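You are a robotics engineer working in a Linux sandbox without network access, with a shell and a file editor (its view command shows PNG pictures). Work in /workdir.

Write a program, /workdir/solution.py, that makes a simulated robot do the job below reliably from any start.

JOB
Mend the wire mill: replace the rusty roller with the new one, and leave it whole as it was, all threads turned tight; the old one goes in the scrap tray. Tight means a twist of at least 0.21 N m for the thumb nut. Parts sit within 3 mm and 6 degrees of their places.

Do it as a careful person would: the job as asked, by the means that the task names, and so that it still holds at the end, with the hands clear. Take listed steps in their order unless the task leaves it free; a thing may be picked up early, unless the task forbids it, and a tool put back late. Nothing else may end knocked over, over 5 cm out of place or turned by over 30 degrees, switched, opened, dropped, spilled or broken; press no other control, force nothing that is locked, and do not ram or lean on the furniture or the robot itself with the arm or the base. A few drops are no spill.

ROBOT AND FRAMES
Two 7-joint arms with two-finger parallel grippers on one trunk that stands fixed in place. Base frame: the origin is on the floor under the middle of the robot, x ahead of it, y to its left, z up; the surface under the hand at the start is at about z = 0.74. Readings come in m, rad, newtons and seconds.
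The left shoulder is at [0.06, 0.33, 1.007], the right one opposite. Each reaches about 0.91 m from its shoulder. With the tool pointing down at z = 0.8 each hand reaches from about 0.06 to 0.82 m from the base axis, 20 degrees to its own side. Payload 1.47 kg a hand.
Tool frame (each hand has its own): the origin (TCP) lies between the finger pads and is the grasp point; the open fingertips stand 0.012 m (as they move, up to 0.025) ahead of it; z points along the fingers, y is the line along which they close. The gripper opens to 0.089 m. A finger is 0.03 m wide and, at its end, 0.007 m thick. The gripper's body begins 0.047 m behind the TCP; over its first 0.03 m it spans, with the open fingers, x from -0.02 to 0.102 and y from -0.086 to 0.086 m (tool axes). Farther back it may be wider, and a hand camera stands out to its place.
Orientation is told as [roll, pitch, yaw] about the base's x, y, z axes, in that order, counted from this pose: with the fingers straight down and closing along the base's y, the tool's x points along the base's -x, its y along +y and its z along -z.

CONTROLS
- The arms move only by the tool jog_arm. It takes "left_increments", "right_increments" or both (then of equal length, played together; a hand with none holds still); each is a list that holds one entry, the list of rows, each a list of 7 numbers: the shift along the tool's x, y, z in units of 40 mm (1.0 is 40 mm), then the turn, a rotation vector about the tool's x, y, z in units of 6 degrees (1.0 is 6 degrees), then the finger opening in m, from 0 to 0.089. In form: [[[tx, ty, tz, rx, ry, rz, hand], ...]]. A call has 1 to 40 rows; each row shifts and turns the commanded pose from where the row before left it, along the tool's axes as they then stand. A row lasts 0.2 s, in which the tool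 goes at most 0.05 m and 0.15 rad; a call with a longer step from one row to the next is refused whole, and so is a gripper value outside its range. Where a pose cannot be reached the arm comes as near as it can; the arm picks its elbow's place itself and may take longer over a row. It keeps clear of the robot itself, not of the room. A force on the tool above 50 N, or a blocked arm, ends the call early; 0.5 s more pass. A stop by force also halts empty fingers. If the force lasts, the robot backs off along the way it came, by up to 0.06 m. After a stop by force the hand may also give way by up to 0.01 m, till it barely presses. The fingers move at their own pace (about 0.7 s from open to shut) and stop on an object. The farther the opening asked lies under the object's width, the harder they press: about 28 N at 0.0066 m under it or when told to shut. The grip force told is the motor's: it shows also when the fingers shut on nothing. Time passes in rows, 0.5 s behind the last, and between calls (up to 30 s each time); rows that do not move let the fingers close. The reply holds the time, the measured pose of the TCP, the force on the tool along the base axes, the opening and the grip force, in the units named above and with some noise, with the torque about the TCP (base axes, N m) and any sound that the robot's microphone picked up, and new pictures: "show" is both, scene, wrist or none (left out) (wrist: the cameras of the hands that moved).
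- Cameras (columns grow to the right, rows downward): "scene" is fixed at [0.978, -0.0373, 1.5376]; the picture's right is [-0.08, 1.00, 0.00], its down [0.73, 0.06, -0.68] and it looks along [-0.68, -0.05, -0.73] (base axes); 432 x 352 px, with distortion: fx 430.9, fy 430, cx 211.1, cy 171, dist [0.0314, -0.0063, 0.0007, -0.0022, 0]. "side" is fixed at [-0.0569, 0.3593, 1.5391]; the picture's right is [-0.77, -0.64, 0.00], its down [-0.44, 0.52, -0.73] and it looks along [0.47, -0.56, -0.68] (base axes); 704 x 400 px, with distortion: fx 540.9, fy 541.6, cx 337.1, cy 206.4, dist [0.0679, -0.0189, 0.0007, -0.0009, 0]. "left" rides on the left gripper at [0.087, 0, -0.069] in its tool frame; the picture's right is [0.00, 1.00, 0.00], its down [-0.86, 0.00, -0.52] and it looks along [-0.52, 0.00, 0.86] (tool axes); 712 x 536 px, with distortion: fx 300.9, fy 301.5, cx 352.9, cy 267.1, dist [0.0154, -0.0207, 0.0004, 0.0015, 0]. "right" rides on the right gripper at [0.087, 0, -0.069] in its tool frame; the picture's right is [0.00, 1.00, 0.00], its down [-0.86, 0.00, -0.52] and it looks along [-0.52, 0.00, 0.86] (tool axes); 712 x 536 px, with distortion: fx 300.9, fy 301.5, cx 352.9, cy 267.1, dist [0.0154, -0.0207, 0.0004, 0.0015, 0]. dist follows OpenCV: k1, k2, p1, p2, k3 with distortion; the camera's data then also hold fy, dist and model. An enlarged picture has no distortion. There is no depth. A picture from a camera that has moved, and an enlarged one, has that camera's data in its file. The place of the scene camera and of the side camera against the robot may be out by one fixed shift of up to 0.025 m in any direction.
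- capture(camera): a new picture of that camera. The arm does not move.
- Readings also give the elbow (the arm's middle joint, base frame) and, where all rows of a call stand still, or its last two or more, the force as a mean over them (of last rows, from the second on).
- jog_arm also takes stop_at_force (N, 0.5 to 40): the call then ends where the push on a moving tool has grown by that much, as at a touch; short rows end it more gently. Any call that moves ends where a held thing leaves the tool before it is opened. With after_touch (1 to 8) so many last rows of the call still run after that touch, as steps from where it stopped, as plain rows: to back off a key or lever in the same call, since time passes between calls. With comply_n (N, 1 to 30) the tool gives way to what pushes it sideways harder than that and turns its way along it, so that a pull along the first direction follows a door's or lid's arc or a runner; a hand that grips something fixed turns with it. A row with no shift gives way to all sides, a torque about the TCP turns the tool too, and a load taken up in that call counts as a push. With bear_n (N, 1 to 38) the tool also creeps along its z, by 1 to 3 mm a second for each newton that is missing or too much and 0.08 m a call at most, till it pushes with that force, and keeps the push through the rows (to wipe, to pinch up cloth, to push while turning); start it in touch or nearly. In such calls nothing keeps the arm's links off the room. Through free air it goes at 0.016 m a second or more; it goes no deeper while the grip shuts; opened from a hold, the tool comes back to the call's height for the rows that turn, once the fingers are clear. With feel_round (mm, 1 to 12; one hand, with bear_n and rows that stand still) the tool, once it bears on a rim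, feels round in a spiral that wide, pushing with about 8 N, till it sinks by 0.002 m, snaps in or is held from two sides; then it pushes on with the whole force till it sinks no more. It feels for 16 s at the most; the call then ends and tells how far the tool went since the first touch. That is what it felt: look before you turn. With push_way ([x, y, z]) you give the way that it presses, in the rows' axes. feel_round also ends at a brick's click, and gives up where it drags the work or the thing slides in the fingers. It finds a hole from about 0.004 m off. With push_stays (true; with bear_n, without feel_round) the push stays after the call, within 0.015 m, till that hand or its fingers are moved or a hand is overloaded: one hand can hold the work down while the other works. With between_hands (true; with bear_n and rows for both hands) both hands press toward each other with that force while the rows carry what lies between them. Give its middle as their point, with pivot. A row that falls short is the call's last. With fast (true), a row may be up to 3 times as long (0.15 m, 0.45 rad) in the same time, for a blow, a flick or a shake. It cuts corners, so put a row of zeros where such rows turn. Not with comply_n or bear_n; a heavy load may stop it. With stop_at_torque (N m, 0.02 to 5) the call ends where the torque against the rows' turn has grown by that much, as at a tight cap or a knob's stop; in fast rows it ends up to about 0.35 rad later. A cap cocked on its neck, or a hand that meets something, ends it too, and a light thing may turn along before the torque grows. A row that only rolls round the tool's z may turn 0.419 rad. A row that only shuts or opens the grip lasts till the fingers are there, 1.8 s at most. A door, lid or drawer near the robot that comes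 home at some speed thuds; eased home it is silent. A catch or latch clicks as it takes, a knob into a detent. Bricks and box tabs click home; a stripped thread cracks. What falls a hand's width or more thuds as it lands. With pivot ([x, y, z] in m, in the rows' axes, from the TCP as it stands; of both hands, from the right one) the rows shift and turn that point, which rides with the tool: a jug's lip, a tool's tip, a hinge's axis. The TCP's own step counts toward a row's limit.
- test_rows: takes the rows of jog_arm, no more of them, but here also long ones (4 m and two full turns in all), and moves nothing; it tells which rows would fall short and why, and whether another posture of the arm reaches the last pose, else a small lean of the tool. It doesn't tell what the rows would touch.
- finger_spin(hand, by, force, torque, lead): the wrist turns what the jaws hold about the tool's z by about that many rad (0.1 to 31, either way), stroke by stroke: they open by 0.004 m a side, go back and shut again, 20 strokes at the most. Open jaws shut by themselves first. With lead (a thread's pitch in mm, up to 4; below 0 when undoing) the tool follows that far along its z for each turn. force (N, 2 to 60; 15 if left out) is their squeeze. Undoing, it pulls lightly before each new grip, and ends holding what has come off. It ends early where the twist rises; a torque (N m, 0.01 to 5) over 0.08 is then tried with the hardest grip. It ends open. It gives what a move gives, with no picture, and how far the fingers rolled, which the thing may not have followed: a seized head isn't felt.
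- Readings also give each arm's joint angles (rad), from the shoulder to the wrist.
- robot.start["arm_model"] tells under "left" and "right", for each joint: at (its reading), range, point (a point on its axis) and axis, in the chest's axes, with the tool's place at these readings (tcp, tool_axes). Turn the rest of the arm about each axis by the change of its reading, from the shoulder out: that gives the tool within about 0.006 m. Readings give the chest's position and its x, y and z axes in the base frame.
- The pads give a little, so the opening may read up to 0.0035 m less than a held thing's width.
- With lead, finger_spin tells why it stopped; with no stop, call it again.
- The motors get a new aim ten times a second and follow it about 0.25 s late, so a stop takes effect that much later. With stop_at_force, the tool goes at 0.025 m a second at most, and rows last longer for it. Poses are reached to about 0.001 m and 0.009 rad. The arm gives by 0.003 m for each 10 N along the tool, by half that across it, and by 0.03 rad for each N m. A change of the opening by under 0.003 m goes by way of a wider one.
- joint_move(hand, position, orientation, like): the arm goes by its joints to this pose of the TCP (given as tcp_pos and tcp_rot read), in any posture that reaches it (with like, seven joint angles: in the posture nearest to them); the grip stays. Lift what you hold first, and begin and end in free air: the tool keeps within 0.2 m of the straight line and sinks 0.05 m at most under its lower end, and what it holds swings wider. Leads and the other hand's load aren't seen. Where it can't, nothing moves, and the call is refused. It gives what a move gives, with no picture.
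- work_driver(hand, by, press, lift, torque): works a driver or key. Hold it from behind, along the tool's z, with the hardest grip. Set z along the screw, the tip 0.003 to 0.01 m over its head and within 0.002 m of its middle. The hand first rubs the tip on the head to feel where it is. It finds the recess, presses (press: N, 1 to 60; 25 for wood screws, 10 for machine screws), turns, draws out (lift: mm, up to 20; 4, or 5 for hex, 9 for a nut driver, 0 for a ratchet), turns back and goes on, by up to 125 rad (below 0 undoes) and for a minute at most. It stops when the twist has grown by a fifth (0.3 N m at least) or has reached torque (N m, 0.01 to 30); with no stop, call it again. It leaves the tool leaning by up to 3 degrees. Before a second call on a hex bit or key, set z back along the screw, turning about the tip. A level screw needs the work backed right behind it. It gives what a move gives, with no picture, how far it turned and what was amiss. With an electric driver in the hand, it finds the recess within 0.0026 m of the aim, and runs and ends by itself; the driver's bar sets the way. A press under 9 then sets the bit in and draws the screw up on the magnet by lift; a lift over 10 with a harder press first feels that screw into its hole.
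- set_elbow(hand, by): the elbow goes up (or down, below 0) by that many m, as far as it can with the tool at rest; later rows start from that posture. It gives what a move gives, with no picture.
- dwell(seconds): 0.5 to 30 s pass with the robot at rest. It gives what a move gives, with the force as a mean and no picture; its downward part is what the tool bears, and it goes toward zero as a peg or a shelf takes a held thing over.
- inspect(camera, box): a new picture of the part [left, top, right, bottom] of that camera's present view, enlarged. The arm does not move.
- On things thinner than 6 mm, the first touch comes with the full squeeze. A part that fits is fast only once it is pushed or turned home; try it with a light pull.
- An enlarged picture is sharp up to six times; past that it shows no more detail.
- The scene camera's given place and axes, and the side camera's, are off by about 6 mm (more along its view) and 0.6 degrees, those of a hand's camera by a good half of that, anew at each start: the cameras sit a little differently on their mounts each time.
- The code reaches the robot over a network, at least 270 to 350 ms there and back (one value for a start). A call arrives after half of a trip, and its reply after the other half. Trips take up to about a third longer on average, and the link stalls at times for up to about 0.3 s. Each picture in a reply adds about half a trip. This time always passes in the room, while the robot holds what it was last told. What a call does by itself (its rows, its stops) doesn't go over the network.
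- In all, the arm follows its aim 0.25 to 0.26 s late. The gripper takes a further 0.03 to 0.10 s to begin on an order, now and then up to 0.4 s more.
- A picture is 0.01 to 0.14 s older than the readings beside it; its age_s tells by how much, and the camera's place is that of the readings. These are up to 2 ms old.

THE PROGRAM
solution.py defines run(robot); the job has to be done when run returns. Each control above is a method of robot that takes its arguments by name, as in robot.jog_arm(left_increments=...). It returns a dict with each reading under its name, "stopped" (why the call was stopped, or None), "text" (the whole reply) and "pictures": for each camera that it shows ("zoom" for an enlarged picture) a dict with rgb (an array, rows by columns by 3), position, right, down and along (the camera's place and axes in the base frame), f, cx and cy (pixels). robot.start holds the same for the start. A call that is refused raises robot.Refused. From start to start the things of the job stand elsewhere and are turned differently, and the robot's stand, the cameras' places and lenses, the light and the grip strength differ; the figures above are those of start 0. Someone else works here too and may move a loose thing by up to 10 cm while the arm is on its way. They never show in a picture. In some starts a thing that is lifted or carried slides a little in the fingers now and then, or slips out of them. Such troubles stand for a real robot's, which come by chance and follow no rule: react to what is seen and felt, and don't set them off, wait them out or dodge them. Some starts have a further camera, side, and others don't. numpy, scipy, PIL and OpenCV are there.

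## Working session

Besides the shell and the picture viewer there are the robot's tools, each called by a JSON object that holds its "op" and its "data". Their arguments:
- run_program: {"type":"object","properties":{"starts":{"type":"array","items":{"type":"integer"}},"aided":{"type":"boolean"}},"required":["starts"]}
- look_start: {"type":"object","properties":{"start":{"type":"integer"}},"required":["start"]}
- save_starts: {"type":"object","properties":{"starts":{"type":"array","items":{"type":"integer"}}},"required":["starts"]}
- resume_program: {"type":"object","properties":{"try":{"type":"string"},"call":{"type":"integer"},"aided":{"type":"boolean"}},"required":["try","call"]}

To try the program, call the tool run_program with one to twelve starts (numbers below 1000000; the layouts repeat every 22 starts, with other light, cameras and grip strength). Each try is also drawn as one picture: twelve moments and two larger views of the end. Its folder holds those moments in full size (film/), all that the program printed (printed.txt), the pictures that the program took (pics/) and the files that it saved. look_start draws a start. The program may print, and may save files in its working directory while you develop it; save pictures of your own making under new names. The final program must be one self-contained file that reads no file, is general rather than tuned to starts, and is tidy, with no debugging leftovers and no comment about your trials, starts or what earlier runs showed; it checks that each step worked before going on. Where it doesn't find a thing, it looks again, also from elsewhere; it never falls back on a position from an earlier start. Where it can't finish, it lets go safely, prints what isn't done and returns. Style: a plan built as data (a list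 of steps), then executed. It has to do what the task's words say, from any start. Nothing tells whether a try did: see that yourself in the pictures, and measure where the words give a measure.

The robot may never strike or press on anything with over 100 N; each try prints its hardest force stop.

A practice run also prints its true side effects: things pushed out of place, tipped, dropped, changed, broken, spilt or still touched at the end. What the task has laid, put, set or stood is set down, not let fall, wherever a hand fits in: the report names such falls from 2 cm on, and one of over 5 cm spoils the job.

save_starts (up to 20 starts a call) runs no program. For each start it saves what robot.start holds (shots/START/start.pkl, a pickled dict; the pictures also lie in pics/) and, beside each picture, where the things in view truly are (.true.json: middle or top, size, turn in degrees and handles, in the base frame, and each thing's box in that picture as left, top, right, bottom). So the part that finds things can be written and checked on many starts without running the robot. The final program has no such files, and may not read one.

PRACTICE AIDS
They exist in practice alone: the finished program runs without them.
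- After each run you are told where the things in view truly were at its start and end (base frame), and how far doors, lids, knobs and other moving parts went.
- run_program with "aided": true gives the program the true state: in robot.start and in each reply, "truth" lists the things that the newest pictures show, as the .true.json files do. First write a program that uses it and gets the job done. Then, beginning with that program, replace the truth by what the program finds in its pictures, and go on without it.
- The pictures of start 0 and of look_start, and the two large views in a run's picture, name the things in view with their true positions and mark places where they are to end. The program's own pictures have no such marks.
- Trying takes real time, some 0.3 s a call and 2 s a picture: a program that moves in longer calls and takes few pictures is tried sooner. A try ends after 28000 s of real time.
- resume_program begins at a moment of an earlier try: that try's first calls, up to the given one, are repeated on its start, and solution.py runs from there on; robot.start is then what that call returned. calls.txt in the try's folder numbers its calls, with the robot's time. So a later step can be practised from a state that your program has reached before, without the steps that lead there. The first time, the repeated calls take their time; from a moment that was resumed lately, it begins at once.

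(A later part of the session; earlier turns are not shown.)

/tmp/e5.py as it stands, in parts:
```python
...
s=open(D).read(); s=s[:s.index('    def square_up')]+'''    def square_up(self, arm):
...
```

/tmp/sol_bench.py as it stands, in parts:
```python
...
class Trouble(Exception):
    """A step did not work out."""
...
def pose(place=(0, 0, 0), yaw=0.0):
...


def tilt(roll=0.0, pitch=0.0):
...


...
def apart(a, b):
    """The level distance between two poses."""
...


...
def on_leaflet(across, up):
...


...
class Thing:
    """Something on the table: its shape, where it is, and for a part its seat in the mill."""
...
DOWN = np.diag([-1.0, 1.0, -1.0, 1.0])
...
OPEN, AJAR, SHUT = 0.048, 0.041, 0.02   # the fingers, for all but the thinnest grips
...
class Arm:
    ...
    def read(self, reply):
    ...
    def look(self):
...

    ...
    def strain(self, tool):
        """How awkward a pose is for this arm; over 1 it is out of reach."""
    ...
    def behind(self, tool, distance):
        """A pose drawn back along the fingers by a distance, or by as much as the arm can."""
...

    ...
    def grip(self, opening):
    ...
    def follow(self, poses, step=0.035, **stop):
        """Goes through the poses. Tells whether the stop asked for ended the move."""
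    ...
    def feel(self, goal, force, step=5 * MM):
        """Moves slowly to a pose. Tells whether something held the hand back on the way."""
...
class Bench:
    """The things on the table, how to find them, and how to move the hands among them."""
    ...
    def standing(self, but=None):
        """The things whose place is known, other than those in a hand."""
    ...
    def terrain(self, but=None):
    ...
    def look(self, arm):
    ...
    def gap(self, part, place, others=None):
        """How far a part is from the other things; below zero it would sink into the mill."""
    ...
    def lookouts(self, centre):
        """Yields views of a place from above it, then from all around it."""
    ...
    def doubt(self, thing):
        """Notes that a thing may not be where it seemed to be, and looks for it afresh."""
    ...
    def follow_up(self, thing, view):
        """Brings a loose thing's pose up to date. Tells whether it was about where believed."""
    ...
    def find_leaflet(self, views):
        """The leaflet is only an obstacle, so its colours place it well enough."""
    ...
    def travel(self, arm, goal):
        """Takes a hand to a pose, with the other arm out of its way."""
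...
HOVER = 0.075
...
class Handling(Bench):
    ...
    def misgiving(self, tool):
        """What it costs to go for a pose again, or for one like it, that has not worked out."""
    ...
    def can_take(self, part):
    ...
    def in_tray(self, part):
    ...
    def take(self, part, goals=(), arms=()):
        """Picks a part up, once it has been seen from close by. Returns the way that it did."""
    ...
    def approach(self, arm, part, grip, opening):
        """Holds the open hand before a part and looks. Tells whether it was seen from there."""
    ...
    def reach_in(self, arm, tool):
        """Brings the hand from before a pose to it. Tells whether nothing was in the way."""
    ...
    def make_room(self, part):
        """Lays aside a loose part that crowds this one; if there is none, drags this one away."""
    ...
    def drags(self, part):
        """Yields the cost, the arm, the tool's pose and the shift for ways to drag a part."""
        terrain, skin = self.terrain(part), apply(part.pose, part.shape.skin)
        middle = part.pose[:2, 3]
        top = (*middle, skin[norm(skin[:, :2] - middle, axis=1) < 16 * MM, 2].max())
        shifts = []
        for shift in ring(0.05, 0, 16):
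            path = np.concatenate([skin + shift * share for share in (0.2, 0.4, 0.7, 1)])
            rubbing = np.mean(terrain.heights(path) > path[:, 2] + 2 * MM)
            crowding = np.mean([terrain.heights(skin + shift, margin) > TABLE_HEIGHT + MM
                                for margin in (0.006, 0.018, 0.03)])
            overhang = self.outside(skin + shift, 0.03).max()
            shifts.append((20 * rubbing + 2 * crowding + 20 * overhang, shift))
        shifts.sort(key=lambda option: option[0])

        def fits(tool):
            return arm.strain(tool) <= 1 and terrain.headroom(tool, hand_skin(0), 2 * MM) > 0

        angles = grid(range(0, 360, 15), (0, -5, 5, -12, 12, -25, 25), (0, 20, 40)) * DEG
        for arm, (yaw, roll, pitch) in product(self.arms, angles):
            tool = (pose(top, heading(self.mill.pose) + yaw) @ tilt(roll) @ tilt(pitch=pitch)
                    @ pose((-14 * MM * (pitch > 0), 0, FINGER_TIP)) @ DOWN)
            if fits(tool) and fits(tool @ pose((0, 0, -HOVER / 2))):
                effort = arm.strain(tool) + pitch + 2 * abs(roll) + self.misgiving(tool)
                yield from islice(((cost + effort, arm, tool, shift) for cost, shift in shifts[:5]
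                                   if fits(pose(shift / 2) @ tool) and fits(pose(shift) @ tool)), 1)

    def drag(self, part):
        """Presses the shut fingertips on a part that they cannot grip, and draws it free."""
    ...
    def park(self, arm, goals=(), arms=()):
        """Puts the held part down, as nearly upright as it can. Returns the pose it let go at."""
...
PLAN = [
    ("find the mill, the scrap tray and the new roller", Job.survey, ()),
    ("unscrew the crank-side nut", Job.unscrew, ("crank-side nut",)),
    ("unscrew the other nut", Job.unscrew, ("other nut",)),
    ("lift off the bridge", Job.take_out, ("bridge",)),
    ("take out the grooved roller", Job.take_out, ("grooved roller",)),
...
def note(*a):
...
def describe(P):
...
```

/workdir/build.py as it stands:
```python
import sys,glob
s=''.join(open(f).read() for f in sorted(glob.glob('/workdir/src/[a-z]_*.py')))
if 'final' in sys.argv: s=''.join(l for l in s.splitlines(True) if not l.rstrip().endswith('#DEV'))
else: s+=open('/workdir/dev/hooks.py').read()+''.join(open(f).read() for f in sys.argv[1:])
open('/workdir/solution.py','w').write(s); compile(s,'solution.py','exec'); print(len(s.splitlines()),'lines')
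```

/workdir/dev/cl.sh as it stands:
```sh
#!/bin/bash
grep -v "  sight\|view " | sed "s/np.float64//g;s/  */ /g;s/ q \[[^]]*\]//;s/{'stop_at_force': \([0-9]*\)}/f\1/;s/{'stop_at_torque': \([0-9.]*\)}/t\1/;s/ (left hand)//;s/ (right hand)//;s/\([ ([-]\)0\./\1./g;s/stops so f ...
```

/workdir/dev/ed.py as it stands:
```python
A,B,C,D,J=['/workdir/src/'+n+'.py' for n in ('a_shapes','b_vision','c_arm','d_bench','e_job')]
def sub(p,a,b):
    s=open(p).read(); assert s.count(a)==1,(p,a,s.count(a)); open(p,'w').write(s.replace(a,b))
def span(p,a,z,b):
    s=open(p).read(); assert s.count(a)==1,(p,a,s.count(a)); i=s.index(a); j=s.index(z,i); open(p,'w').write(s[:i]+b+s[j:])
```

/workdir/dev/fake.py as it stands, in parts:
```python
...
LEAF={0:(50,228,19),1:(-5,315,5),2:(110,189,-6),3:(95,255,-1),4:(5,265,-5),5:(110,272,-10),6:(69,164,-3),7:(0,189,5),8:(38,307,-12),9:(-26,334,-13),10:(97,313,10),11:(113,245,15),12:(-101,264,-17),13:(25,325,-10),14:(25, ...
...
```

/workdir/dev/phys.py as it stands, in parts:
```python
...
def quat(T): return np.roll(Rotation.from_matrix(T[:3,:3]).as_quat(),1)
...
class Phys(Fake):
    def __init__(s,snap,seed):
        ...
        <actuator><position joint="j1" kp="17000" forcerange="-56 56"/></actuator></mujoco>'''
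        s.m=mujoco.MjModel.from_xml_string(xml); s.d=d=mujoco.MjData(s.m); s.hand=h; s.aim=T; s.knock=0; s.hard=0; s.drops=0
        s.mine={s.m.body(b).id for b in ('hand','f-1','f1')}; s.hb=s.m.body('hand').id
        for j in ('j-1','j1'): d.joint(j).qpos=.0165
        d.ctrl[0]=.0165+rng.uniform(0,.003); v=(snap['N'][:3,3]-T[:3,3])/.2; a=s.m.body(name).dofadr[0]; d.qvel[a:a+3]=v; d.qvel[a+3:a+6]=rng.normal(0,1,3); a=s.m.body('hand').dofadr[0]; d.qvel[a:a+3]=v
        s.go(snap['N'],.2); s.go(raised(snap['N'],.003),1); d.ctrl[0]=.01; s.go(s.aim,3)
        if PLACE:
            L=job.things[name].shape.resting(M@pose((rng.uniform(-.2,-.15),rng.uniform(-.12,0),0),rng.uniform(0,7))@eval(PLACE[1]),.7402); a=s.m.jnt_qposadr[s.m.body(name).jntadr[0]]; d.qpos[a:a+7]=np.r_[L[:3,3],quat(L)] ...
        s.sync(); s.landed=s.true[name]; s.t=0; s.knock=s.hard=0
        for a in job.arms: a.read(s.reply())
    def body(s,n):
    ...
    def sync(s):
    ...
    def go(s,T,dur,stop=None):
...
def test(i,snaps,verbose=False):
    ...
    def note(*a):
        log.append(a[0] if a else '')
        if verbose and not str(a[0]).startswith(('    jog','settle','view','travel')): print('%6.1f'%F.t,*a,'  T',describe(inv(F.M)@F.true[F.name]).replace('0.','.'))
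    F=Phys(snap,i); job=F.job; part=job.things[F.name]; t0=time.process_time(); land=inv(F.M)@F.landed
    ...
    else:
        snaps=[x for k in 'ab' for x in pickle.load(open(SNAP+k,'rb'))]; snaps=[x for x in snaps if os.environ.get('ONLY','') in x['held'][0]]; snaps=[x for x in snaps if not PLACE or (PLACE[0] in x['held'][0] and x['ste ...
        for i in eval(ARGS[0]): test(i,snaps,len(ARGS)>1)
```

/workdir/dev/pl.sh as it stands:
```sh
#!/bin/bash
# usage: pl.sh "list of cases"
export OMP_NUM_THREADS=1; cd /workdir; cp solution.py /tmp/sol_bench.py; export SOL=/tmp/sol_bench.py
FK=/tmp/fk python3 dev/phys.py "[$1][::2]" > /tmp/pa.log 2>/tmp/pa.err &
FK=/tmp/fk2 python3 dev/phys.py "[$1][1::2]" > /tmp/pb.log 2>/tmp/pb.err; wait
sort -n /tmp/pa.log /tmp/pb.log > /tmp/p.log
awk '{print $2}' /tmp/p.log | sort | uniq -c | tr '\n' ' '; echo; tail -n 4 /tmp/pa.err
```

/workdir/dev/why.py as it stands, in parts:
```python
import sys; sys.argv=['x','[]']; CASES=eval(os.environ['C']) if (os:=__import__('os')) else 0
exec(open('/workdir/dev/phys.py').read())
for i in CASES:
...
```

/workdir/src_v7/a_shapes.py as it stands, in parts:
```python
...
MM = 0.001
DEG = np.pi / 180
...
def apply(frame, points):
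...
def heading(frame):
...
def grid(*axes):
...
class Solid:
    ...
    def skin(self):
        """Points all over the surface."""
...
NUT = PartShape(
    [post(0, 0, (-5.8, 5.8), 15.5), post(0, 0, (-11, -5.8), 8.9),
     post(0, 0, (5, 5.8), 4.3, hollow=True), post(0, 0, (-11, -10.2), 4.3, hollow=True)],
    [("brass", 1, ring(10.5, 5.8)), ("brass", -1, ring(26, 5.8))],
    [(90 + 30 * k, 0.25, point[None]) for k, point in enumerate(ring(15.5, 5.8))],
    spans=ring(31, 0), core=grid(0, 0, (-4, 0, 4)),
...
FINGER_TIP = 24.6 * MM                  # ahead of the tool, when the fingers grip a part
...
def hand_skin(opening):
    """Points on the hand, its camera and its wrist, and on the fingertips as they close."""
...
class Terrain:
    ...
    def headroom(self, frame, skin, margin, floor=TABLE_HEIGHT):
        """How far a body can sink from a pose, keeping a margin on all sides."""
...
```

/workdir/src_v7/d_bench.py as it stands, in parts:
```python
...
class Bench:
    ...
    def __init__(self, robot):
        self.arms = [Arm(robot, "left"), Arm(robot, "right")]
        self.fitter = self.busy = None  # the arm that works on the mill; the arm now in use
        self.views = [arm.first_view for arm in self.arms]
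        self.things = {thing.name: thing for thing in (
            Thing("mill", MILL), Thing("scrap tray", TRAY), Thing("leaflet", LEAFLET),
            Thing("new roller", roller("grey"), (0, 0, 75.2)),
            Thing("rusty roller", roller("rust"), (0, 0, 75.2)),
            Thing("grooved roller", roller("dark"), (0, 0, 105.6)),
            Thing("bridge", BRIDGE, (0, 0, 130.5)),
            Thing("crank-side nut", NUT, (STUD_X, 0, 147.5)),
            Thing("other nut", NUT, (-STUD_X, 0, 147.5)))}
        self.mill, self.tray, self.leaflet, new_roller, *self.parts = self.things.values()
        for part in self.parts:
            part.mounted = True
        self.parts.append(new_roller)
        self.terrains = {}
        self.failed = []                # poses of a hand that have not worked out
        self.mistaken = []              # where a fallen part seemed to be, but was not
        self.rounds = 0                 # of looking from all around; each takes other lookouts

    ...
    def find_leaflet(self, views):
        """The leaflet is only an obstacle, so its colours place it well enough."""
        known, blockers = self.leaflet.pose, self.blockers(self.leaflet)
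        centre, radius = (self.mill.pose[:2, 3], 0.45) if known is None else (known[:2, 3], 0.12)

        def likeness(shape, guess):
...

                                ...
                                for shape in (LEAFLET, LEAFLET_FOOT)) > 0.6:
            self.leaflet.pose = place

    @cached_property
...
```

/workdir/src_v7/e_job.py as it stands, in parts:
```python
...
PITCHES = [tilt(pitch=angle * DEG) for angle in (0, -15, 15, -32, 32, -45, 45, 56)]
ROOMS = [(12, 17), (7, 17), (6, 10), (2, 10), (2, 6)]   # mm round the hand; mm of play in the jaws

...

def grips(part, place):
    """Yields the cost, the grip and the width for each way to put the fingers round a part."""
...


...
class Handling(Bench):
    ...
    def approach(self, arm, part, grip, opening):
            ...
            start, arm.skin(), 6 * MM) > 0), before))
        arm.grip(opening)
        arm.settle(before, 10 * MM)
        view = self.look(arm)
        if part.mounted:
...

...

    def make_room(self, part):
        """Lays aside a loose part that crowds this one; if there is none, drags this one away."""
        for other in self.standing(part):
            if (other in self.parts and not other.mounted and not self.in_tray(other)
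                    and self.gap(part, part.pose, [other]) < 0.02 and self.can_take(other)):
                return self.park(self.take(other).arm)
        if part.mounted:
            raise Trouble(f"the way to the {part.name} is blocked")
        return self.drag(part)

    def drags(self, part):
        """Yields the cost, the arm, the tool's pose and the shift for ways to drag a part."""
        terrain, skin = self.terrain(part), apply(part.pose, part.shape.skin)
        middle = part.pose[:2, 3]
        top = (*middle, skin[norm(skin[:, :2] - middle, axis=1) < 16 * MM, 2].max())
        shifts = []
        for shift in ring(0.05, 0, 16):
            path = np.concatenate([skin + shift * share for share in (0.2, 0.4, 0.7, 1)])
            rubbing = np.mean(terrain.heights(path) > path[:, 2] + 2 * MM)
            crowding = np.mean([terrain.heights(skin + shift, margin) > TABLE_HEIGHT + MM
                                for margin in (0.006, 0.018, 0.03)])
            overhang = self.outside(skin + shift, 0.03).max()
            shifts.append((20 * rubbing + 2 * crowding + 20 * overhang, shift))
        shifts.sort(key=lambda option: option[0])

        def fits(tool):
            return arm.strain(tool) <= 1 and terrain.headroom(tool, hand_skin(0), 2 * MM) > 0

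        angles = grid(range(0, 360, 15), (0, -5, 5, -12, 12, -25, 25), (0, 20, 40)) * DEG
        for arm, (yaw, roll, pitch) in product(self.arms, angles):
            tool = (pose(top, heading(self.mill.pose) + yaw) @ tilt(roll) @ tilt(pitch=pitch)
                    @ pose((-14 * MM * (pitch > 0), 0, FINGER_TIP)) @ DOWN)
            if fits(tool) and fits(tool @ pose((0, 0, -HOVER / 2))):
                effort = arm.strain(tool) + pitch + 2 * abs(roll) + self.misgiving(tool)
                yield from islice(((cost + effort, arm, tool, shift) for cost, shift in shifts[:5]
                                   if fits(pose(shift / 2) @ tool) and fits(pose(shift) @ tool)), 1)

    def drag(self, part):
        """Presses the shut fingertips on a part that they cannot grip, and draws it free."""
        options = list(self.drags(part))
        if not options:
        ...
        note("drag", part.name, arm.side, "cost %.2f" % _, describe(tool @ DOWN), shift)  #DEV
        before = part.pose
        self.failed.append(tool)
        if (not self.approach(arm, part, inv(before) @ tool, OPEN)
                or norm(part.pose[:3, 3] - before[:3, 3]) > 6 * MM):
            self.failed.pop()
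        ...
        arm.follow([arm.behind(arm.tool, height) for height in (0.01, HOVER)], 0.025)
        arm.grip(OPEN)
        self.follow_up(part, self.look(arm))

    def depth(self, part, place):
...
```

```bash
cd /workdir && grep "^LEAF" dev/fake.py | cut -c230-; python3 - <<'E'
exec(open('/workdir/dev/ed.py').read())
P='/workdir/dev/phys.py'
sub(P,'''        s.sync(); s.landed=''','''        if GAP:
            L=M@pose((rng.uniform(-.12,.13),rng.uniform(.06,.08),.035 if 'nut' in name else .045),rng.normal(0,.05)+np.pi*rng.integers(2)*('roller' in name))@tilt(rng.uniform(0,7)); a=s.m.jnt_qposadr[s.m.body(name).jntadr[0]]; d.qpos[a:a+7]=np.r_[L[:3,3],quat(L)]; d.qvel[:]=0; s.go(s.aim,2)
        s.sync(); s.landed=''')
sub(P,'''SIGN=1;''','''GAP='GAP' in os.environ
SIGN=1;''')
sub(P,'''; Bench.sight=p_sight''','''; snaps=[x for x in snaps if not GAP or (LEAF[x['n']%22][1]<215 and x['T'][2,3]>.85 and x['side']==x['fitter'])]; Bench.sight=p_sight''')
E
GAP=1 timeout 570 dev/pl.sh "*range(40)"; sort -n /tmp/pa.log /tmp/pb.log | cut -c1-170
```

```text
5:(-19,257,0),16:(-53,273,-15),17:(9,280,8),18:(-38,236,5),19:(-21,217,-15),20:(-15,187,5),21:(80,250,20)}
     21 FAIL      19 ok 
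0 FAIL L7 s3 bridge (  62   71  10) lean   0 t 12 parks 0 drags 0 hard 3 cpu 2 no hand could get at the #
1 FAIL L14 s3 bridge ( -19   79   6) lean 180 t 43 parks 0 drags 1 hard 37 cpu 6 no hand could get at the #
2 FAIL L7 s2 other n (-105   75  14) lean  22 t 328 parks 0 drags 14 hard 27 cpu 45 no hand could get at the #
3 FAIL L20 s10 other n ( -80   70   6) lean 180 t 15 parks 0 drags 0 hard 4 cpu 15 no hand could get at the #
4 ok L20 s6 new rol ( -77   75  15) lean   0 t 152 parks 1 drags 3 hard 37 cpu 21
5 ok L20 s4 grooved (-109   65  15) lean  85 t 152 parks 2 drags 2 hard 37 cpu 20
6 FAIL L14 s1 crank-s ( -37   67  11) lean   0 t 16 parks 0 drags 0 hard 4 cpu 14 no hand could get at the #
7 FAIL L7 s8 bridge (  85   65  13) lean 151 t 12 parks 0 drags 0 hard 3 cpu 2 no hand could get at the #
8 FAIL L20 s6 new rol ( -27   79  15) lean   0 t 10 parks 0 drags 0 hard 2 cpu 10 no hand could get at the #
9 FAIL L14 s1 crank-s (  99   66  11) lean   0 t 18 parks 0 drags 0 hard 3 cpu 7 no hand could get at the #
10 ok L20 s9 crank-s (  90   64  13) lean 151 t 83 parks 0 drags 2 hard 28 cpu 5
11 ok L2 s6 new rol ( -88   70  15) lean   0 t 72 parks 1 drags 0 hard 11 cpu 6
12 FAIL L20 s1 crank-s ( -91   77  13) lean 150 t 41 parks 0 drags 1 hard 18 cpu 20 no hand could get at the #
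13 ok L7 s5 rusty r (-120   64  15) lean  81 t 139 parks 0 drags 3 hard 40 cpu 23
14 ok L2 s7 grooved (  59   65  15) lean   0 t 177 parks 1 drags 4 hard 37 cpu 15
15 FAIL L7 s7 grooved ( 123   81  15) lean   0 t 111 parks 0 drags 4 hard 39 cpu 11 no hand could get at the #
16 FAIL L14 s7 grooved (  81   66  15) lean  80 t 12 parks 0 drags 0 hard 3 cpu 6 no hand could get at the #
17 ok L20 s7 grooved (  64   67  15) lean   0 t 109 parks 1 drags 2 hard 39 cpu 8
18 FAIL L7 s5 rusty r (  21   74  15) lean  79 t 12 parks 0 drags 0 hard 4 cpu 8 no hand could get at the #
19 FAIL L14 s9 crank-s (  15   66   6) lean 180 t 16 parks 0 drags 0 hard 3 cpu 15 no hand could get at the #
20 ok L7 s5 rusty r ( 128   72  15) lean  74 t 362 parks 1 drags 11 hard 57 cpu 26 no hand could get at the # the left arm was stopped: force
21 ok L6 s4 grooved ( -97   64  19) lean  90 t 895 parks 3 drags 31 hard 51 cpu 98 the # is not to be caught the left arm was stopped: force
22 ok L20 s9 crank-s (  89   64  14) lean  25 t 130 parks 0 drags 4 hard 90 cpu 13 the right arm was stopped: force
23 ok L2 s3 bridge ( -65   69   6) lean 180 t 138 parks 2 drags 1 hard 32 cpu 11
24 FAIL L6 s8 bridge (  65   61  16) lean  90 t 11 parks 0 drags 0 hard 1 cpu 3 no hand could get at the #
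25 FAIL L14 s5 rusty r (  76   69  15) lean   0 t 12 parks 0 drags 0 hard 3 cpu 8 no hand could get at the #
26 ok L7 s4 grooved ( -77   66  17) lean  61 t 203 parks 2 drags 4 hard 42 cpu 26
27 ok L2 s1 crank-s ( -69   86  11) lean   0 t 89 parks 1 drags 1 hard 30 cpu 13
28 ok L20 s4 grooved ( 118   64  15) lean   0 t 61 parks 1 drags 0 hard 11 cpu 6
29 FAIL L7 s7 grooved ( -24   79  15) lean   0 t 95 parks 0 drags 3 hard 37 cpu 16 no hand could get at the #
30 ok L2 s5 rusty r ( -92   65  15) lean  89 t 75 parks 1 drags 0 hard 10 cpu 12
31 ok L14 s7 grooved ( -75   91  15) lean   0 t 120 parks 1 drags 2 hard 42 cpu 12
32 FAIL L7 s5 rusty r (  48   82  17) lean  57 t 200 parks 0 drags 9 hard 50 cpu 35 no hand could get at the # the left arm was stopped: force
33 FAIL L7 s5 rusty r (  16   70  15) lean   0 t 11 parks 0 drags 0 hard 1 cpu 9 no hand could get at the #
34 ok L2 s4 grooved ( 105   70  15) lean  88 t 149 parks 3 drags 1 hard 35 cpu 21
35 ok L2 s5 rusty r ( 107   78  15) lean  87 t 99 parks 0 drags 2 hard 43 cpu 24
36 FAIL L6 s8 bridge ( 100   58  16) lean 152 t 11 parks 0 drags 0 hard 1 cpu 3 no hand could get at the #
37 ok L2 s7 grooved (-104   65  15) lean  82 t 74 parks 1 drags 0 hard 11 cpu 9
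38 FAIL L6 s2 other n (   1   63  15) lean  90 t 16 parks 0 drags 0 hard 3 cpu 10 no hand could get at the #
39 FAIL L7 s10 other n ( -63   64  14) lean  37 t 14 parks 0 drags 0 hard 4 cpu 19 no hand could get at the #
```

```bash
cd /workdir && sed -n '/^BRIDGE = /,/^NUT = /p' src/a_shapes.py && python3 - <<'E'
exec(open('/workdir/dev/ed.py').read())
sub(J,'''        middle = part.pose[:2, 3]
        top = (*middle, skin[norm(skin[:, :2] - middle, axis=1) < 16 * MM, 2].max())
''','''        ends = [] if part.shape is NUT else apply(part.pose, part.shape.core[[0, -1]])
        tops = [(x, y, skin[norm(skin[:, :2] - (x, y), axis=1) < 16 * MM, 2].max())
                for x, y, _ in (part.pose[:3, 3], *ends)]
''')
sub(J,'''        angles = grid(range(0, 360, 15), (0, -5, 5, -12, 12, -25, 25), (0, 20, 40)) * DEG
        for arm, (yaw, roll, pitch) in product(self.arms, angles):
            tool = (pose(top, heading(self.mill.pose) + yaw) @ tilt(roll) @ tilt(pitch=pitch)
                    @ pose((-14 * MM * (pitch > 0), 0, FINGER_TIP)) @ DOWN)
            if fits(tool) and fits(tool @ pose((0, 0, -HOVER / 2))):
                effort = arm.strain(tool) + pitch + 2 * abs(roll) + self.misgiving(tool)
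''','''        for arm, top, (yaw, roll, pitch) in product(self.arms, tops, DRAG_ANGLES):
            tool = (pose(top, heading(self.mill.pose) + yaw) @ tilt(roll) @ tilt(pitch=pitch)
                    @ pose((-14 * MM * np.sign(pitch), 0, FINGER_TIP)) @ DOWN)
            if fits(tool) and fits(tool @ pose((0, 0, -HOVER / 2))):
                effort = (arm.strain(tool) + abs(pitch) + 2 * abs(roll) + self.misgiving(tool)
                          + (top != tops[0]) + (pitch < 0))
''')
sub(J,'''ROOMS = [''','''DRAG_ANGLES = grid(range(0, 360, 15), (0, -5, 5, -10, 10, -16, 16, -25, 25),
                   (0, -20, 20, -35, 40, 55)) * DEG
ROOMS = [''')
sub(J,'''        if (not self.approach(arm, part, inv(before) @ tool, OPEN)
''','''        cramped = self.terrain().headroom(arm.behind(tool, HOVER), hand_skin(OPEN), 6 * MM) < 0
        opening = 0.0 if cramped else OPEN
        if (not self.approach(arm, part, inv(before) @ tool, opening)
''')
sub(J,'''        arm.grip(OPEN)
        self.follow_up(part, self.look(arm))
''','''        arm.grip(opening)
        self.follow_up(part, self.look(arm))
''')
E
python3 build.py; GAP=1 timeout 570 dev/pl.sh 0,1,2,3,6,7,8,9,12,15,16,18,19,24,25,29,32,33,36,38,39; sort -n /tmp/pa.log /tmp/pb.log | cut -c1-190
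```

```text
BRIDGE = PartShape(
    [box(94.7, 16, (-6, 6), 0.5)] + mirrored(lambda s: [
        Solid((s * 38, s * 52), (-9, 9), (-10, -6)), post(s * STUD_X, 0, (5, 6), 5, hollow=True)]),
    [("blue", 1, grid((-89, -60, -30, 0, 30, 60, 89), (-11, -4, 4, 11), 6)),
     ("blue", -1, np.r_[grid((-80, -40, 0, 40, 80), (-28, 28), 0), grid((-106, 106), (-8, 8), 0)])],
    [(0, 1, grid(np.linspace(-85, 85, 7), (-16, 16), 3)), (90, 0.5, grid((-95, 95), (-8, 8), 3))],
    spans=[(0, 32, 0), (0, -32, 0), (0, 0, 12), (0, 0, -12)],
    core=grid(range(-60, 61, 3), 0, (-3, 3)),
    shifts=(0, -12, 12, -24, 24), order=2, rolls=(0, 90, 180, -90),
    lies=[(0, 0), (15, 0), (30, 0), (45, 0), (58, 0), (0, 90), (90, 0), (180, 0)])

# The nut's origin is the middle of its head.
NUT = PartShape(
2258 lines
0 CAP L7 s3 bridge (  62   71  10) lean   0 t 901 parks 0 drags 34 hard 50 cpu 104 the # is not to be caught the left arm was stopped: force
1 ok L14 s3 bridge ( -19   79   6) lean 180 t 333 parks 2 drags 10 hard 42 cpu 43
2 FAIL L7 s2 other n (-105   75  14) lean  22 t 515 parks 0 drags 24 hard 26 cpu 109 the # is not to be caught no hand could get at the #
3 ok L20 s10 other n ( -80   70   6) lean 180 t 129 parks 2 drags 2 hard 24 cpu 16
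6 FAIL L14 s1 crank-s ( -37   67  11) lean   0 t 62 parks 0 drags 2 hard 25 cpu 28 no hand could get at the #
7 CAP L7 s8 bridge (  85   65  13) lean 151 t 901 parks 0 drags 37 hard 51 cpu 110 the right arm was stopped: force the # is not to be caught
8 ok L20 s6 new rol ( -27   79  15) lean   0 t 152 parks 1 drags 3 hard 38 cpu 27
9 FAIL L14 s1 crank-s (  99   66  11) lean   0 t 18 parks 0 drags 0 hard 3 cpu 10 no hand could get at the #
12 ok L20 s1 crank-s ( -91   77  13) lean 150 t 172 parks 3 drags 2 hard 23 cpu 35
15 ok L7 s7 grooved ( 123   81  15) lean   0 t 630 parks 3 drags 17 hard 48 cpu 77 the # is not to be caught
16 CAP L14 s7 grooved (  81   66  15) lean  80 t 902 parks 0 drags 35 hard 41 cpu 147 no hand could get at the # the left arm fell short of its aim the # is not to be caught
18 FAIL L7 s5 rusty r (  21   74  15) lean  79 t 42 parks 0 drags 1 hard 38 cpu 28 no hand could get at the #
19 FAIL L14 s9 crank-s (  15   66   6) lean 180 t 16 parks 0 drags 0 hard 3 cpu 28 no hand could get at the #
24 ok L6 s8 bridge (  65   61  16) lean  90 t 538 parks 2 drags 16 hard 39 cpu 58 the # is not to be caught
25 ok L14 s5 rusty r (  76   69  15) lean   0 t 321 parks 0 drags 10 hard 39 cpu 46 no hand could get at the #
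29 FAIL L7 s7 grooved ( -24   79  15) lean   0 t 137 parks 0 drags 5 hard 36 cpu 38 no hand could get at the #
33 FAIL L7 s5 rusty r (  16   70  15) lean   0 t 11 parks 0 drags 0 hard 1 cpu 18 no hand could get at the #
38 FAIL L6 s2 other n (   1   63  15) lean  90 t 16 parks 0 drags 0 hard 3 cpu 12 no hand could get at the #
```

```bash
cd /workdir && pkill -f dev/phys.py; export OMP_NUM_THREADS=1; (GAP=1 FK=/tmp/fk timeout 60 python3 -u dev/phys.py "[2]" v > /tmp/a.log 2>&1 & GAP=1 FK=/tmp/fk2 timeout 60 python3 -u dev/phys.py "[0]" v > /tmp/b.log 2>&1; wait); for f in a b; do grep " drag " /tmp/$f.log | sed 's/  */ /g;s/\([ ([-]\)0\./\1./g' | cut -c1-170 | head -13; done; (GAP=1 FK=/tmp/fk timeout 60 python3 -u dev/phys.py "[16]" v > /tmp/a.log 2>&1 & GAP=1 FK=/tmp/fk2 timeout 60 python3 -u dev/phys.py "[6,29]" v > /tmp/b.log 2>&1; wait); for f in a b; do grep " drag " /tmp/$f.log | sed 's/  */ /g;s/\([ ([-]\)0\./\1./g' | cut -c1-170 | head -12; done
```

```text
 12.1 drag other nut left cost 1.26 (.6382 .2702 .7928 y165 p40 r0) [-.05 . . ] T (-.1053 .0754 .0135 y-1 p2 r21)
 36.5 drag other nut left cost 2.69 (.6307 .2706 .7814 y-144 p52 r27) [-.05 . . ] T (-.1029 .0727 .0115 y-3 p0 r4)
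 57.0 drag other nut left cost 3.11 (.6361 .2623 .7836 y122 p38 r-21) [-.046 .019 . ] T (-.1005 .0713 .0110 y1 p-0 r0)
 80.4 drag other nut left cost 4.60 (.6400 .2684 .7842 y-172 p39 r13) [-.05 . . ] T (-.0993 .0714 .0110 y-2 p-0 r0)
 101.0 drag other nut left cost 6.48 (.6355 .2660 .7823 y172 p55 r9) [-.05 . . ] T (-.0983 .0716 .0110 y-2 p-0 r0)
 120.1 drag other nut left cost 8.67 (.6352 .2669 .7814 y-159 p52 r27) [-.046 .019 . ] T (-.0976 .0719 .0110 y-2 p-0 r0)
 139.3 drag other nut left cost 7.17 (.6330 .2620 .7814 y129 p52 r-27) [-.046 .019 . ] T (-.0970 .0726 .0110 y-1 p-0 r0)
 160.0 drag other nut left cost 10.98 (.6328 .2637 .7814 y129 p52 r-27) [-.046 .019 . ] T (-.0973 .0727 .0110 y4 p-0 r0)
 178.6 drag other nut left cost 11.42 (.6427 .2636 .7845 y169 p40 r7) [-.046 .019 . ] T (-.0963 .0728 .0110 y9 p-0 r0)
 199.0 drag other nut left cost 14.12 (.6368 .2641 .7820 y-166 p54 r17) [-.05 . . ] T (-.0955 .0728 .0110 y10 p-0 r0)
 218.9 drag other nut left cost 16.00 (.6448 .2622 .7845 y169 p40 r7) [-.046 .019 . ] T (-.0954 .0727 .0110 y10 p-0 r0)
 238.7 drag other nut left cost 16.39 (.6354 .2618 .7814 y129 p52 r-27) [-.046 .019 . ] T (-.0944 .0729 .0110 y16 p-0 r0)
 258.5 drag other nut left cost 18.38 (.6375 .2682 .7814 y-159 p52 r27) [-.05 . . ] T (-.0945 .0729 .0110 y19 p-0 r0)
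 7.9 drag bridge right cost 4.94 (.7963 .0922 .7815 y-127 p55 r-9) [ .019 -.046 . ] T (.0624 .0711 .0100 y-4 p-0 r0)
 43.9 drag bridge right cost 3.95 (.8120 .0607 .7816 y-135 p55 r0) [ .035 -.035 . ] T (.1011 .0659 .0100 y-9 p-0 r0)
 64.7 drag bridge right cost 3.81 (.8361 .0344 .7816 y-150 p55 r0) [ .035 -.035 . ] T (.1405 .0629 .0100 y-7 p-0 r0)
 84.0 drag bridge right cost 3.83 (.8701 -.0008 .7816 y-150 p55 r0) [-.019 -.046 . ] T (.1885 .0665 .0100 y-12 p0 r0)
 104.7 drag bridge right cost 3.73 (.8407 .0203 .7812 y145 p36 r-31) [-.035 -.035 . ] T (.2077 .0500 .0100 y-27 p0 r0)
 127.1 drag bridge right cost 4.15 (.8357 .0270 .7812 y-85 p36 r31) [-.035 -.035 . ] T (.2100 .0488 .0100 y-27 p-0 r0)
 151.3 drag bridge left cost 3.97 (.8386 .0335 .7815 y61 p-31 r-30) [-.035 -.035 . ] T (.2125 .0478 .0100 y-27 p0 r0)
 187.6 drag bridge right cost 4.01 (.8588 -.0413 .7816 y-135 p55 r0) [-.035 .035 . ] T (.2148 .0457 .0100 y-27 p-0 r0)
 222.9 drag bridge left cost 4.71 (.8379 -.0166 .7828 y137 p38 r-21) [-.019 -.046 . ] T (.1847 .0478 .0100 y-27 p0 r0)
 258.0 drag bridge left cost 4.04 (.8250 .0091 .7813 y111 p18 r-26) [-.035 -.035 . ] T (.2052 .0303 .0100 y-35 p-0 r0)
 277.2 drag bridge right cost 4.22 (.8332 -.0397 .7813 y-81 p18 r26) [-.019 .046 . ] T (.2087 .0283 .0100 y-35 p-0 r0)
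 312.5 drag bridge right cost 4.57 (.8101 .0375 .7815 y106 p-31 r-30) [-.019 -.046 . ] T (.1823 .0397 .0100 y-34 p0 r0)
 345.1 drag bridge left cost 3.64 (.8118 .0238 .7783 y-120 p-0 r25) [-.019 -.046 . ] T (.1963 .0205 .0100 y-34 p-0 r0)
 8.4 drag grooved roller right cost 5.51 (.7906 .0937 .7952 y-134 p54 r-17) [ .019 -.046 . ] T (.0808 .0677 .0149 y178 p-0 r-74)
 44.1 drag grooved roller right cost 9.54 (.7905 .0903 .7935 y-141 p52 r-27) [ .019 -.046 . ] T (.0827 .0666 .0149 y178 p-0 r-80)
 65.0 drag grooved roller right cost 10.97 (.7952 .0959 .7976 y-127 p55 r-9) [ .019 -.046 . ] T (.0854 .0691 .0173 y-177 p-0 r-59)
 87.1 drag grooved roller right cost 13.91 (.7926 .0911 .7962 y-127 p55 r-9) [ .019 -.046 . ] T (.0889 .0666 .0149 y179 p-0 r-85)
 106.2 drag grooved roller left cost 4.39 (.8033 .0980 .8031 y99 p19 r-17) [ .019 -.046 . ] T (.0936 .0713 .0172 y-175 p-0 r-60)
 141.0 drag grooved roller right cost 11.47 (.8065 .0816 .7910 y-166 p48 r-39) [ .019 -.046 . ] T (.0977 .0691 .0149 y-177 p-0 r-83)
 148.7 drag grooved roller right cost 12.37 (.8000 .0873 .7930 y-91 p54 r17) [-. -.05 . ] T (.0977 .0691 .0149 y-177 p-0 r-83)
 177.7 drag grooved roller right cost 13.41 (.7980 .0845 .7946 y-91 p54 r17) [ .019 -.046 . ] T (.1009 .0662 .0149 y-179 p-0 r-103)
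 198.6 drag grooved roller right cost 11.72 (.8068 .0850 .7978 y-135 p40 r0) [ .019 -.046 . ] T (.1046 .0653 .0149 y179 p-0 r-106)
 220.1 drag grooved roller right cost 9.27 (.7987 .0751 .7938 y-70 p36 r31) [ .019 -.046 . ] T (.1131 .0640 .0149 y176 p-0 r-106)
 244.0 drag grooved roller right cost 7.74 (.8128 .0652 .7952 y175 p36 r-31) [ .019 -.046 . ] T (.1176 .0638 .0149 y176 p-0 r-105)
 265.9 drag grooved roller right cost 6.58 (.8056 .0678 .7955 y106 p-31 r-30) [-. -.05 . ] T (.1247 .0625 .0149 y174 p-0 r-106)
 14.4 drag crank-side nut left cost 2.82 (.6786 .2254 .7823 y142 p55 r9) [-.035 .035 . ] T (-.0370 .0675 .0110 y4 p0 r-0)
 37.2 drag crank-side nut left cost 7.05 (.6777 .2244 .7823 y142 p55 r9) [-.035 .035 . ] T (-.0371 .0673 .0110 y5 p0 r0)
 7.1 drag grooved roller left cost 2.48 (.7055 .2158 .7972 y45 p-0 r0) [ .035 -.035 . ] T (-.0236 .0787 .0153 y4 p0 r-180)
 34.6 drag grooved roller left cost 4.52 (.7383 .1844 .7952 y135 p-0 r0) [-.035 .035 . ] T (-.0090 .0803 .0153 y3 p0 r-180)
 62.2 drag grooved roller left cost 3.03 (.7094 .2133 .7945 y135 p-0 r0) [ .035 -.035 . ] T (-.0172 .0801 .0153 y3 p0 r-180)
 86.4 drag grooved roller left cost 7.35 (.7086 .2136 .7952 y135 p-0 r0) [ .035 -.035 . ] T (.0126 .0817 .0153 y2 p0 r-180)
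 108.5 drag grooved roller left cost 6.45 (.7439 .1789 .7945 y135 p-0 r0) [-.035 .035 . ] T (.0293 .0817 .0153 y2 p0 r-180)
```

```bash
cd /workdir && export OMP_NUM_THREADS=1; sed "s/('    jog','settle','view','travel')/('view',)/" dev/phys.py > /tmp/physv.py; GAP=1 FK=/tmp/fk timeout 30 python3 -u /tmp/physv.py "[2]" v > /tmp/a.log 2>&1; awk '/ drag /{n++} n==5' /tmp/a.log | W=190 dev/cl.sh
```

```text
 101.0 drag other nut left cost 6.48 (.6355 .2660 .7823 y172 p55 r9) [-.05 . . ] T (-.0983 .0716 .0110 y-2 p-0 r0)
 101.0 travel left lack .0000 rows 6 top .839 [10. 14. 13. 27.] [ .519 -.086 .825 3.089] T (-.0983 .0716 .0110 y-2 p-0 r0)
 103.1 jog l 6 [.5771, .2855, .8251] [ 8.7 54.7 172.1] F 0 Tz .4 w .04800000000003158 0 T (-.0983 .0716 .0110 y-2 p-0 r0)
 103.1 settle [-.041 .001 .004 .038 .029 -.008] T (-.0983 .0716 .0110 y-2 p-0 r0)
 105.1 jog l 1 [.5771, .2855, .8251] [ 8.7 54.7 172.1] F 0 Tz .4 w 1.2109613113214433e-17 0 T (-.0983 .0716 .0110 y-2 p-0 r0)
 106.2 jog l 1 [.5803, .2854, .8299] [ 8.7 54.7 172.1] F 0 Tz .4 w 9.099668768483238e-16 0 T (-.0983 .0716 .0110 y-2 p-0 r0)
 106.2 settle [ .036 -.052 .011 -.066 -.032 .016] T (-.0983 .0716 .0110 y-2 p-0 r0)
 108.2 jog l 6 f5 [.6018, .2781, .8141] [ 8.7 54.7 172.1] F 0 Tz .4 w 4.960343847412599e-15 0 T (-.0983 .0716 .0110 y-2 p-0 r0)
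 110.9 jog l 9 f5 [.6342, .2673, .7902] [ 8.7 54.7 172.1] F 0 Tz .4 w 2.277225232550599e-14 0 T (-.0983 .0716 .0110 y-2 p-0 r0)
 112.5 jog l 8 f3 [.6342, .2673, .7837] [ 8.6 54.8 172. ] F 0 Tz .4 w -1.0127561475730935e-05 0 T (-.0983 .0717 .0110 y-2 p-0 r-0)
 113.5 jog l 1 [.634, .2673, .7835] [ 8.5 55.1 171.9] F 0 Tz .4 w -4.6359927236457816e-05 0 T (-.0983 .0717 .0110 y-2 p-0 r-0)
 116.4 jog l 10 f15 [.5844, .2673, .7801] [ 8.7 54.7 172.1] F 0 Tz .4 w 2.932960369268231e-13 0 T (-.0976 .0719 .0110 y-2 p-0 r0)
 118.0 jog l 4 [.526, .2869, .8229] [ 8.7 54.7 172.1] F 0 Tz .4 w 1.08515969034823e-21 0 T (-.0976 .0719 .0110 y-2 p-0 r0)
 119.6 jog l 1 [.526, .2869, .8229] [ 8.7 54.7 172.1] F 0 Tz .4 w .04799999999999999 0 T (-.0976 .0719 .0110 y-2 p-0 r0)
 120.1 way other nut None T (-.0976 .0719 .0110 y-2 p-0 r0)
```

```bash
cd /workdir && python3 - <<'E'
exec(open('/workdir/dev/ed.py').read())
sub(J,'''                    @ pose((-14 * MM * np.sign(pitch), 0, FINGER_TIP)) @ DOWN)
''','''                    @ pose((-14 * MM * np.sign(pitch), 6 * MM * np.sign(roll), FINGER_TIP)) @ DOWN)
''')
sub(J,'''                yield from islice(((cost + effort, arm, tool, shift) for cost, shift in shifts[:5]
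                                   if fits(pose(shift / 2) @ tool) and fits(pose(shift) @ tool)), 1)
''','''                for cost, shift in shifts[:5]:
                    path = [pose(shift * share) @ tool for share in (-0.12, 0.4, 0.88)]
                    if all(map(fits, path)):
                        yield cost + effort, arm, path[0], shift
                        break
''')
E
grep -n islice src/*.py; python3 build.py; ONLY=nut GAP=1 timeout 560 dev/pl.sh "*range(100,120)"; pkill -f dev/phys.py; sort -n /tmp/pa.log /tmp/pb.log | cut -c1-190
```

```text
src/a_shapes.py:11:from itertools import chain, compress, islice, product
2261 lines
     13 FAIL       7 ok 
100 ok L20 s10 other n ( 112   61   6) lean 180 t 139 parks 3 drags 1 hard 26 cpu 20
101 FAIL L6 s10 other n ( -34   61  17) lean  68 t 14 parks 0 drags 0 hard 4 cpu 14 no hand could get at the #
102 FAIL L14 s2 other n (  22   70   6) lean 180 t 16 parks 0 drags 0 hard 3 cpu 27 no hand could get at the #
103 FAIL L14 s10 other n (  46   63  14) lean  27 t 14 parks 0 drags 0 hard 3 cpu 21 no hand could get at the #
104 FAIL L20 s9 crank-s ( -16   76   6) lean 180 t 14 parks 0 drags 0 hard 3 cpu 29 no hand could get at the #
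105 FAIL L6 s9 crank-s (  15   62  16) lean  22 t 15 parks 0 drags 0 hard 4 cpu 26 no hand could get at the #
106 ok L14 s10 other n (-105   89  11) lean   0 t 57 parks 0 drags 1 hard 32 cpu 7
107 ok L2 s9 crank-s ( 127   82  13) lean  19 t 88 parks 0 drags 2 hard 23 cpu 14
108 ok L2 s1 crank-s ( 102   79   6) lean 180 t 155 parks 3 drags 1 hard 24 cpu 21
109 FAIL L14 s10 other n (   5   69  15) lean  90 t 14 parks 0 drags 0 hard 3 cpu 12 no hand could get at the #
110 ok L20 s1 crank-s (  58   87  12) lean  11 t 126 parks 1 drags 3 hard 28 cpu 18
111 FAIL L14 s9 crank-s ( 121   45  11) lean   0 t 13 parks 0 drags 0 hard 4 cpu 12 no hand could get at the #
112 FAIL L6 s1 crank-s ( -54   65  14) lean  25 t 18 parks 0 drags 0 hard 3 cpu 29 no hand could get at the #
113 FAIL L6 s9 crank-s ( -78   69  13) lean 150 t 15 parks 0 drags 0 hard 1 cpu 26 no hand could get at the #
114 FAIL L2 s10 other n (   8   78  11) lean   0 t 15 parks 0 drags 0 hard 3 cpu 24 no hand could get at the #
115 FAIL L20 s1 crank-s ( -16   80  12) lean   9 t 16 parks 0 drags 0 hard 3 cpu 20 no hand could get at the #
116 FAIL L6 s1 crank-s (  16   68  16) lean  63 t 17 parks 0 drags 0 hard 4 cpu 14 no hand could get at the #
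117 ok L2 s9 crank-s ( -22   59  14) lean 142 t 235 parks 2 drags 4 hard 25 cpu 45 no hand could get at the #
118 FAIL L14 s1 crank-s ( 113   60  11) lean   0 t 16 parks 0 drags 0 hard 4 cpu 10 no hand could get at the #
119 ok L14 s1 crank-s (-116   70  11) lean   0 t 67 parks 1 drags 0 hard 5 cpu 11
```

```bash
cd /workdir && python3 - <<'E'
exec(open('/workdir/dev/ed.py').read())
P='/workdir/dev/phys.py'
sub(P,'''        s.sync(); s.landed=''','''        if 'AWAY' in os.environ:
            sh=s.true['leaflet'][:3,1]*float(os.environ['AWAY']); g=s.m.geom('leaflet'); g.pos=g.pos+sh; s.m.opt.disableflags|=int(mujoco.mjtDisableBit.mjDSBL_MIDPHASE); s.true['leaflet']=pose(sh)@s.true['leaflet']; job.leaflet.pose=pose(sh)@job.leaflet.pose; s.go(s.aim,1)
        s.sync(); s.landed=''')
sub(A,'chain, compress, islice, product','chain, compress, product')
E
python3 build.py; AWAY=0.038 ONLY=nut GAP=1 timeout 400 dev/pl.sh 101,102,103,104,105,109,111,112,113,114,115,116,118; pkill -f dev/phys.py; sort -n /tmp/pa.log /tmp/pb.log | cut -c1-190
```

```text
2261 lines
      4 FAIL       9 ok 
101 ok L6 s10 other n ( -34   61  17) lean  68 t 197 parks 2 drags 5 hard 31 cpu 35 no hand could get at the #
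102 ok L14 s2 other n (  22   70   6) lean 180 t 136 parks 3 drags 1 hard 23 cpu 28 no hand could get at the #
103 FAIL L14 s10 other n (  46   63  14) lean  27 t 14 parks 0 drags 0 hard 3 cpu 19 no hand could get at the #
104 ok L20 s9 crank-s ( -16   76   6) lean 180 t 181 parks 2 drags 3 hard 30 cpu 23
105 FAIL L6 s9 crank-s (  15   63  14) lean  27 t 15 parks 0 drags 0 hard 4 cpu 20 no hand could get at the #
109 ok L14 s10 other n (   5   69  15) lean  90 t 74 parks 0 drags 2 hard 22 cpu 7
111 FAIL L14 s9 crank-s ( 121   45  11) lean   0 t 13 parks 0 drags 0 hard 4 cpu 13 no hand could get at the #
112 ok L6 s1 crank-s ( -54   65  14) lean  25 t 120 parks 1 drags 3 hard 24 cpu 17
113 ok L6 s9 crank-s ( -78   72   6) lean 180 t 110 parks 2 drags 1 hard 26 cpu 12
114 ok L2 s10 other n (   8   78  11) lean   0 t 61 parks 0 drags 1 hard 26 cpu 9
115 ok L20 s1 crank-s ( -16   82  11) lean   0 t 33 parks 0 drags 0 hard 4 cpu 3
116 ok L6 s1 crank-s (  16   85  11) lean   0 t 135 parks 1 drags 4 hard 28 cpu 20
118 FAIL L14 s1 crank-s ( 113   60  11) lean   0 t 16 parks 0 drags 0 hard 4 cpu 10 no hand could get at the #
```

```bash
cd /workdir && ls exp | tail -5; cat build.py; tail -25 exp/$(ls -t exp | head -1); python3 - <<'E'
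exec(open('/workdir/dev/ed.py').read())
span(J,'''    def make_room(self, part):''','''    def drags(self, part):''','''    def make_room(self, part):
        """Lays aside a loose part that crowds this one; if there is none, drags this one away.

        The leaflet is only moved as a last resort, and only once.
        """
        for other in self.standing(part):
            if (other in self.parts and not other.mounted and not self.in_tray(other)
                    and self.gap(part, part.pose, [other]) < 0.02 and self.can_take(other)):
                return self.park(self.take(other).arm)
        if part.mounted:
            raise Trouble(f"the way to the {part.name} is blocked")
        cost, *drag = min(self.drags(part), key=lambda option: option[0], default=[np.inf])
        if cost > 6 and self.leaflet_in_place and self.gap(part, part.pose, [self.leaflet]) < 0.03:
            return self.push_leaflet(part)
        if not drag:
            self.doubt(part)
            raise Trouble(f"no hand could get at the {part.name}")
        return self.drag(part, *drag)

    def push_leaflet(self, part):
        """Slides the leaflet 3 cm back with the fingertips, away from a part that it hems in."""
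        place, terrain, options = self.leaflet.pose, self.terrain(), []
        self.leaflet_in_place = False
        tips = (on_leaflet(range(-200, 201, 25), (60, 90, 120)) - (0, 28, 0)) * MM
        for arm, tip, yaw in product(self.arms, tips, (60, 90, 120, 240, 270, 300)):
            tool = place @ pose(tip) @ tilt(15 * DEG) @ pose((0, 0, FINGER_TIP), yaw * DEG) @ DOWN
            if all(fits_shut(arm, arm.behind(tool, back), terrain) for back in (0, HOVER / 2)):
                options.append((apart(tool, part.pose) + tip[2] + 0.1 * arm.strain(tool), arm, tool))
        if options:
            _, arm, tool = min(options, key=lambda option: option[0])
            note("push", arm.side, describe(inv(place) @ tool @ DOWN))  #DEV
            self.travel(arm, arm.behind(tool, HOVER))
            arm.grip(0.0)
            if self.reach_in(arm, tool):
                arm.feel(pose(0.048 * place[:3, 1]) @ tool, 10)
                arm.follow([tool], 5 * MM)
            arm.follow([arm.behind(tool, HOVER)], 0.025)
            arm.grip(OPEN)
            part.fell_at = part.pose[:2, 3]
            self.find(part, [], part.fell_at, 0.14)

''')
span(J,'''    def drag(self, part):''','''        before = part.pose
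        self.failed.append(tool)''','''    def drag(self, part, arm, tool, shift):
        """Presses the shut fingertips on a part that they cannot grip, and draws it free."""
        note("drag", part.name, arm.side, describe(tool @ DOWN), shift)  #DEV
''')
sub(J,'''        shifts.sort(key=lambda option: option[0])

        def fits(tool):
            return arm.strain(tool) <= 1 and terrain.headroom(tool, hand_skin(0), 2 * MM) > 0

''','''        shifts.sort(key=lambda option: option[0])
''')
sub(J,'''            if fits(tool) and fits(tool @ pose((0, 0, -HOVER / 2))):
''','''            if all(fits_shut(arm, tool @ pose((0, 0, -back)), terrain) for back in (0, HOVER / 2)):
''')
sub(J,'''                    if all(map(fits, path)):''','''                    if all(fits_shut(arm, stage, terrain) for stage in path):''')
sub(J,'''def grips(part, place):''','''def fits_shut(arm, tool, terrain):
    """Whether an arm reaches a pose, and has room there with its fingers shut."""
    return arm.strain(tool) <= 1 and terrain.headroom(tool, hand_skin(0), 2 * MM) > 0


def grips(part, place):''')
sub(D,'''            self.leaflet.pose = place
''','''            self.leaflet.pose, self.leaflet_in_place = place, known is None
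''')
sub(D,'''        self.terrains = {}
''','''        self.leaflet_in_place = False   # it has been found, and has not moved since
        self.terrains = {}
''')
E
cat > exp/push.py <<'E'
def _push(job):
    nut = job.things["other nut"]
    ghost = Thing("ghost", NUT); ghost.pose = job.mill.pose @ pose((-0.06, 0.066, 0.011))
    first = job.leaflet.pose
    def find(*a):
        for v, _ in zip(job.lookouts(ghost.pose[:2, 3]), range(1)):
            job.find_leaflet([v])
            print("leaflet moved", describe(inv(first) @ job.leaflet.pose))
            break
    job.find = find
    job.push_leaflet(ghost)
PLAN[1:] = [("push", _push, ())]
E
python3 build.py exp/push.py
```

```text
e2.py
e3.py
far.py
mk.py
right.py
import sys,glob
s=''.join(open(f).read() for f in sorted(glob.glob('/workdir/src/[a-z]_*.py')))
if 'final' in sys.argv: s=''.join(l for l in s.splitlines(True) if not l.rstrip().endswith('#DEV'))
else: s+=open('/workdir/dev/hooks.py').read()+''.join(open(f).read() for f in sys.argv[1:])
open('/workdir/solution.py','w').write(s); compile(s,'solution.py','exec'); print(len(s.splitlines()),'lines')

def _far(job):
    nut, arm = job.things["crank-side nut"], job.fitter
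    rng = np.random.default_rng(1)
    for k in range(22):
        job.go_to_nut(nut, 1)
        arm.roll(rng.uniform(0, 3.8), AJAR)
        arm.settle(job.on_nut(nut), 0.9 * MM)
        arm.grip(SHUT)
        for what, act in (("let go", lambda: job.let_go(arm)), *[("travel", lambda: job.travel(arm, arm.lookout(nut.pose[:2, 3], 0.978, np.clip(arm.polar(arm.tool)[3], 1, TURN - 1))))] * 4):
            try: act()
            except Trouble as e: print(k, what, e); note("TROUBLE", k, what, e)
PLAN[1:] = [("far", _far, ())]
2301 lines
```

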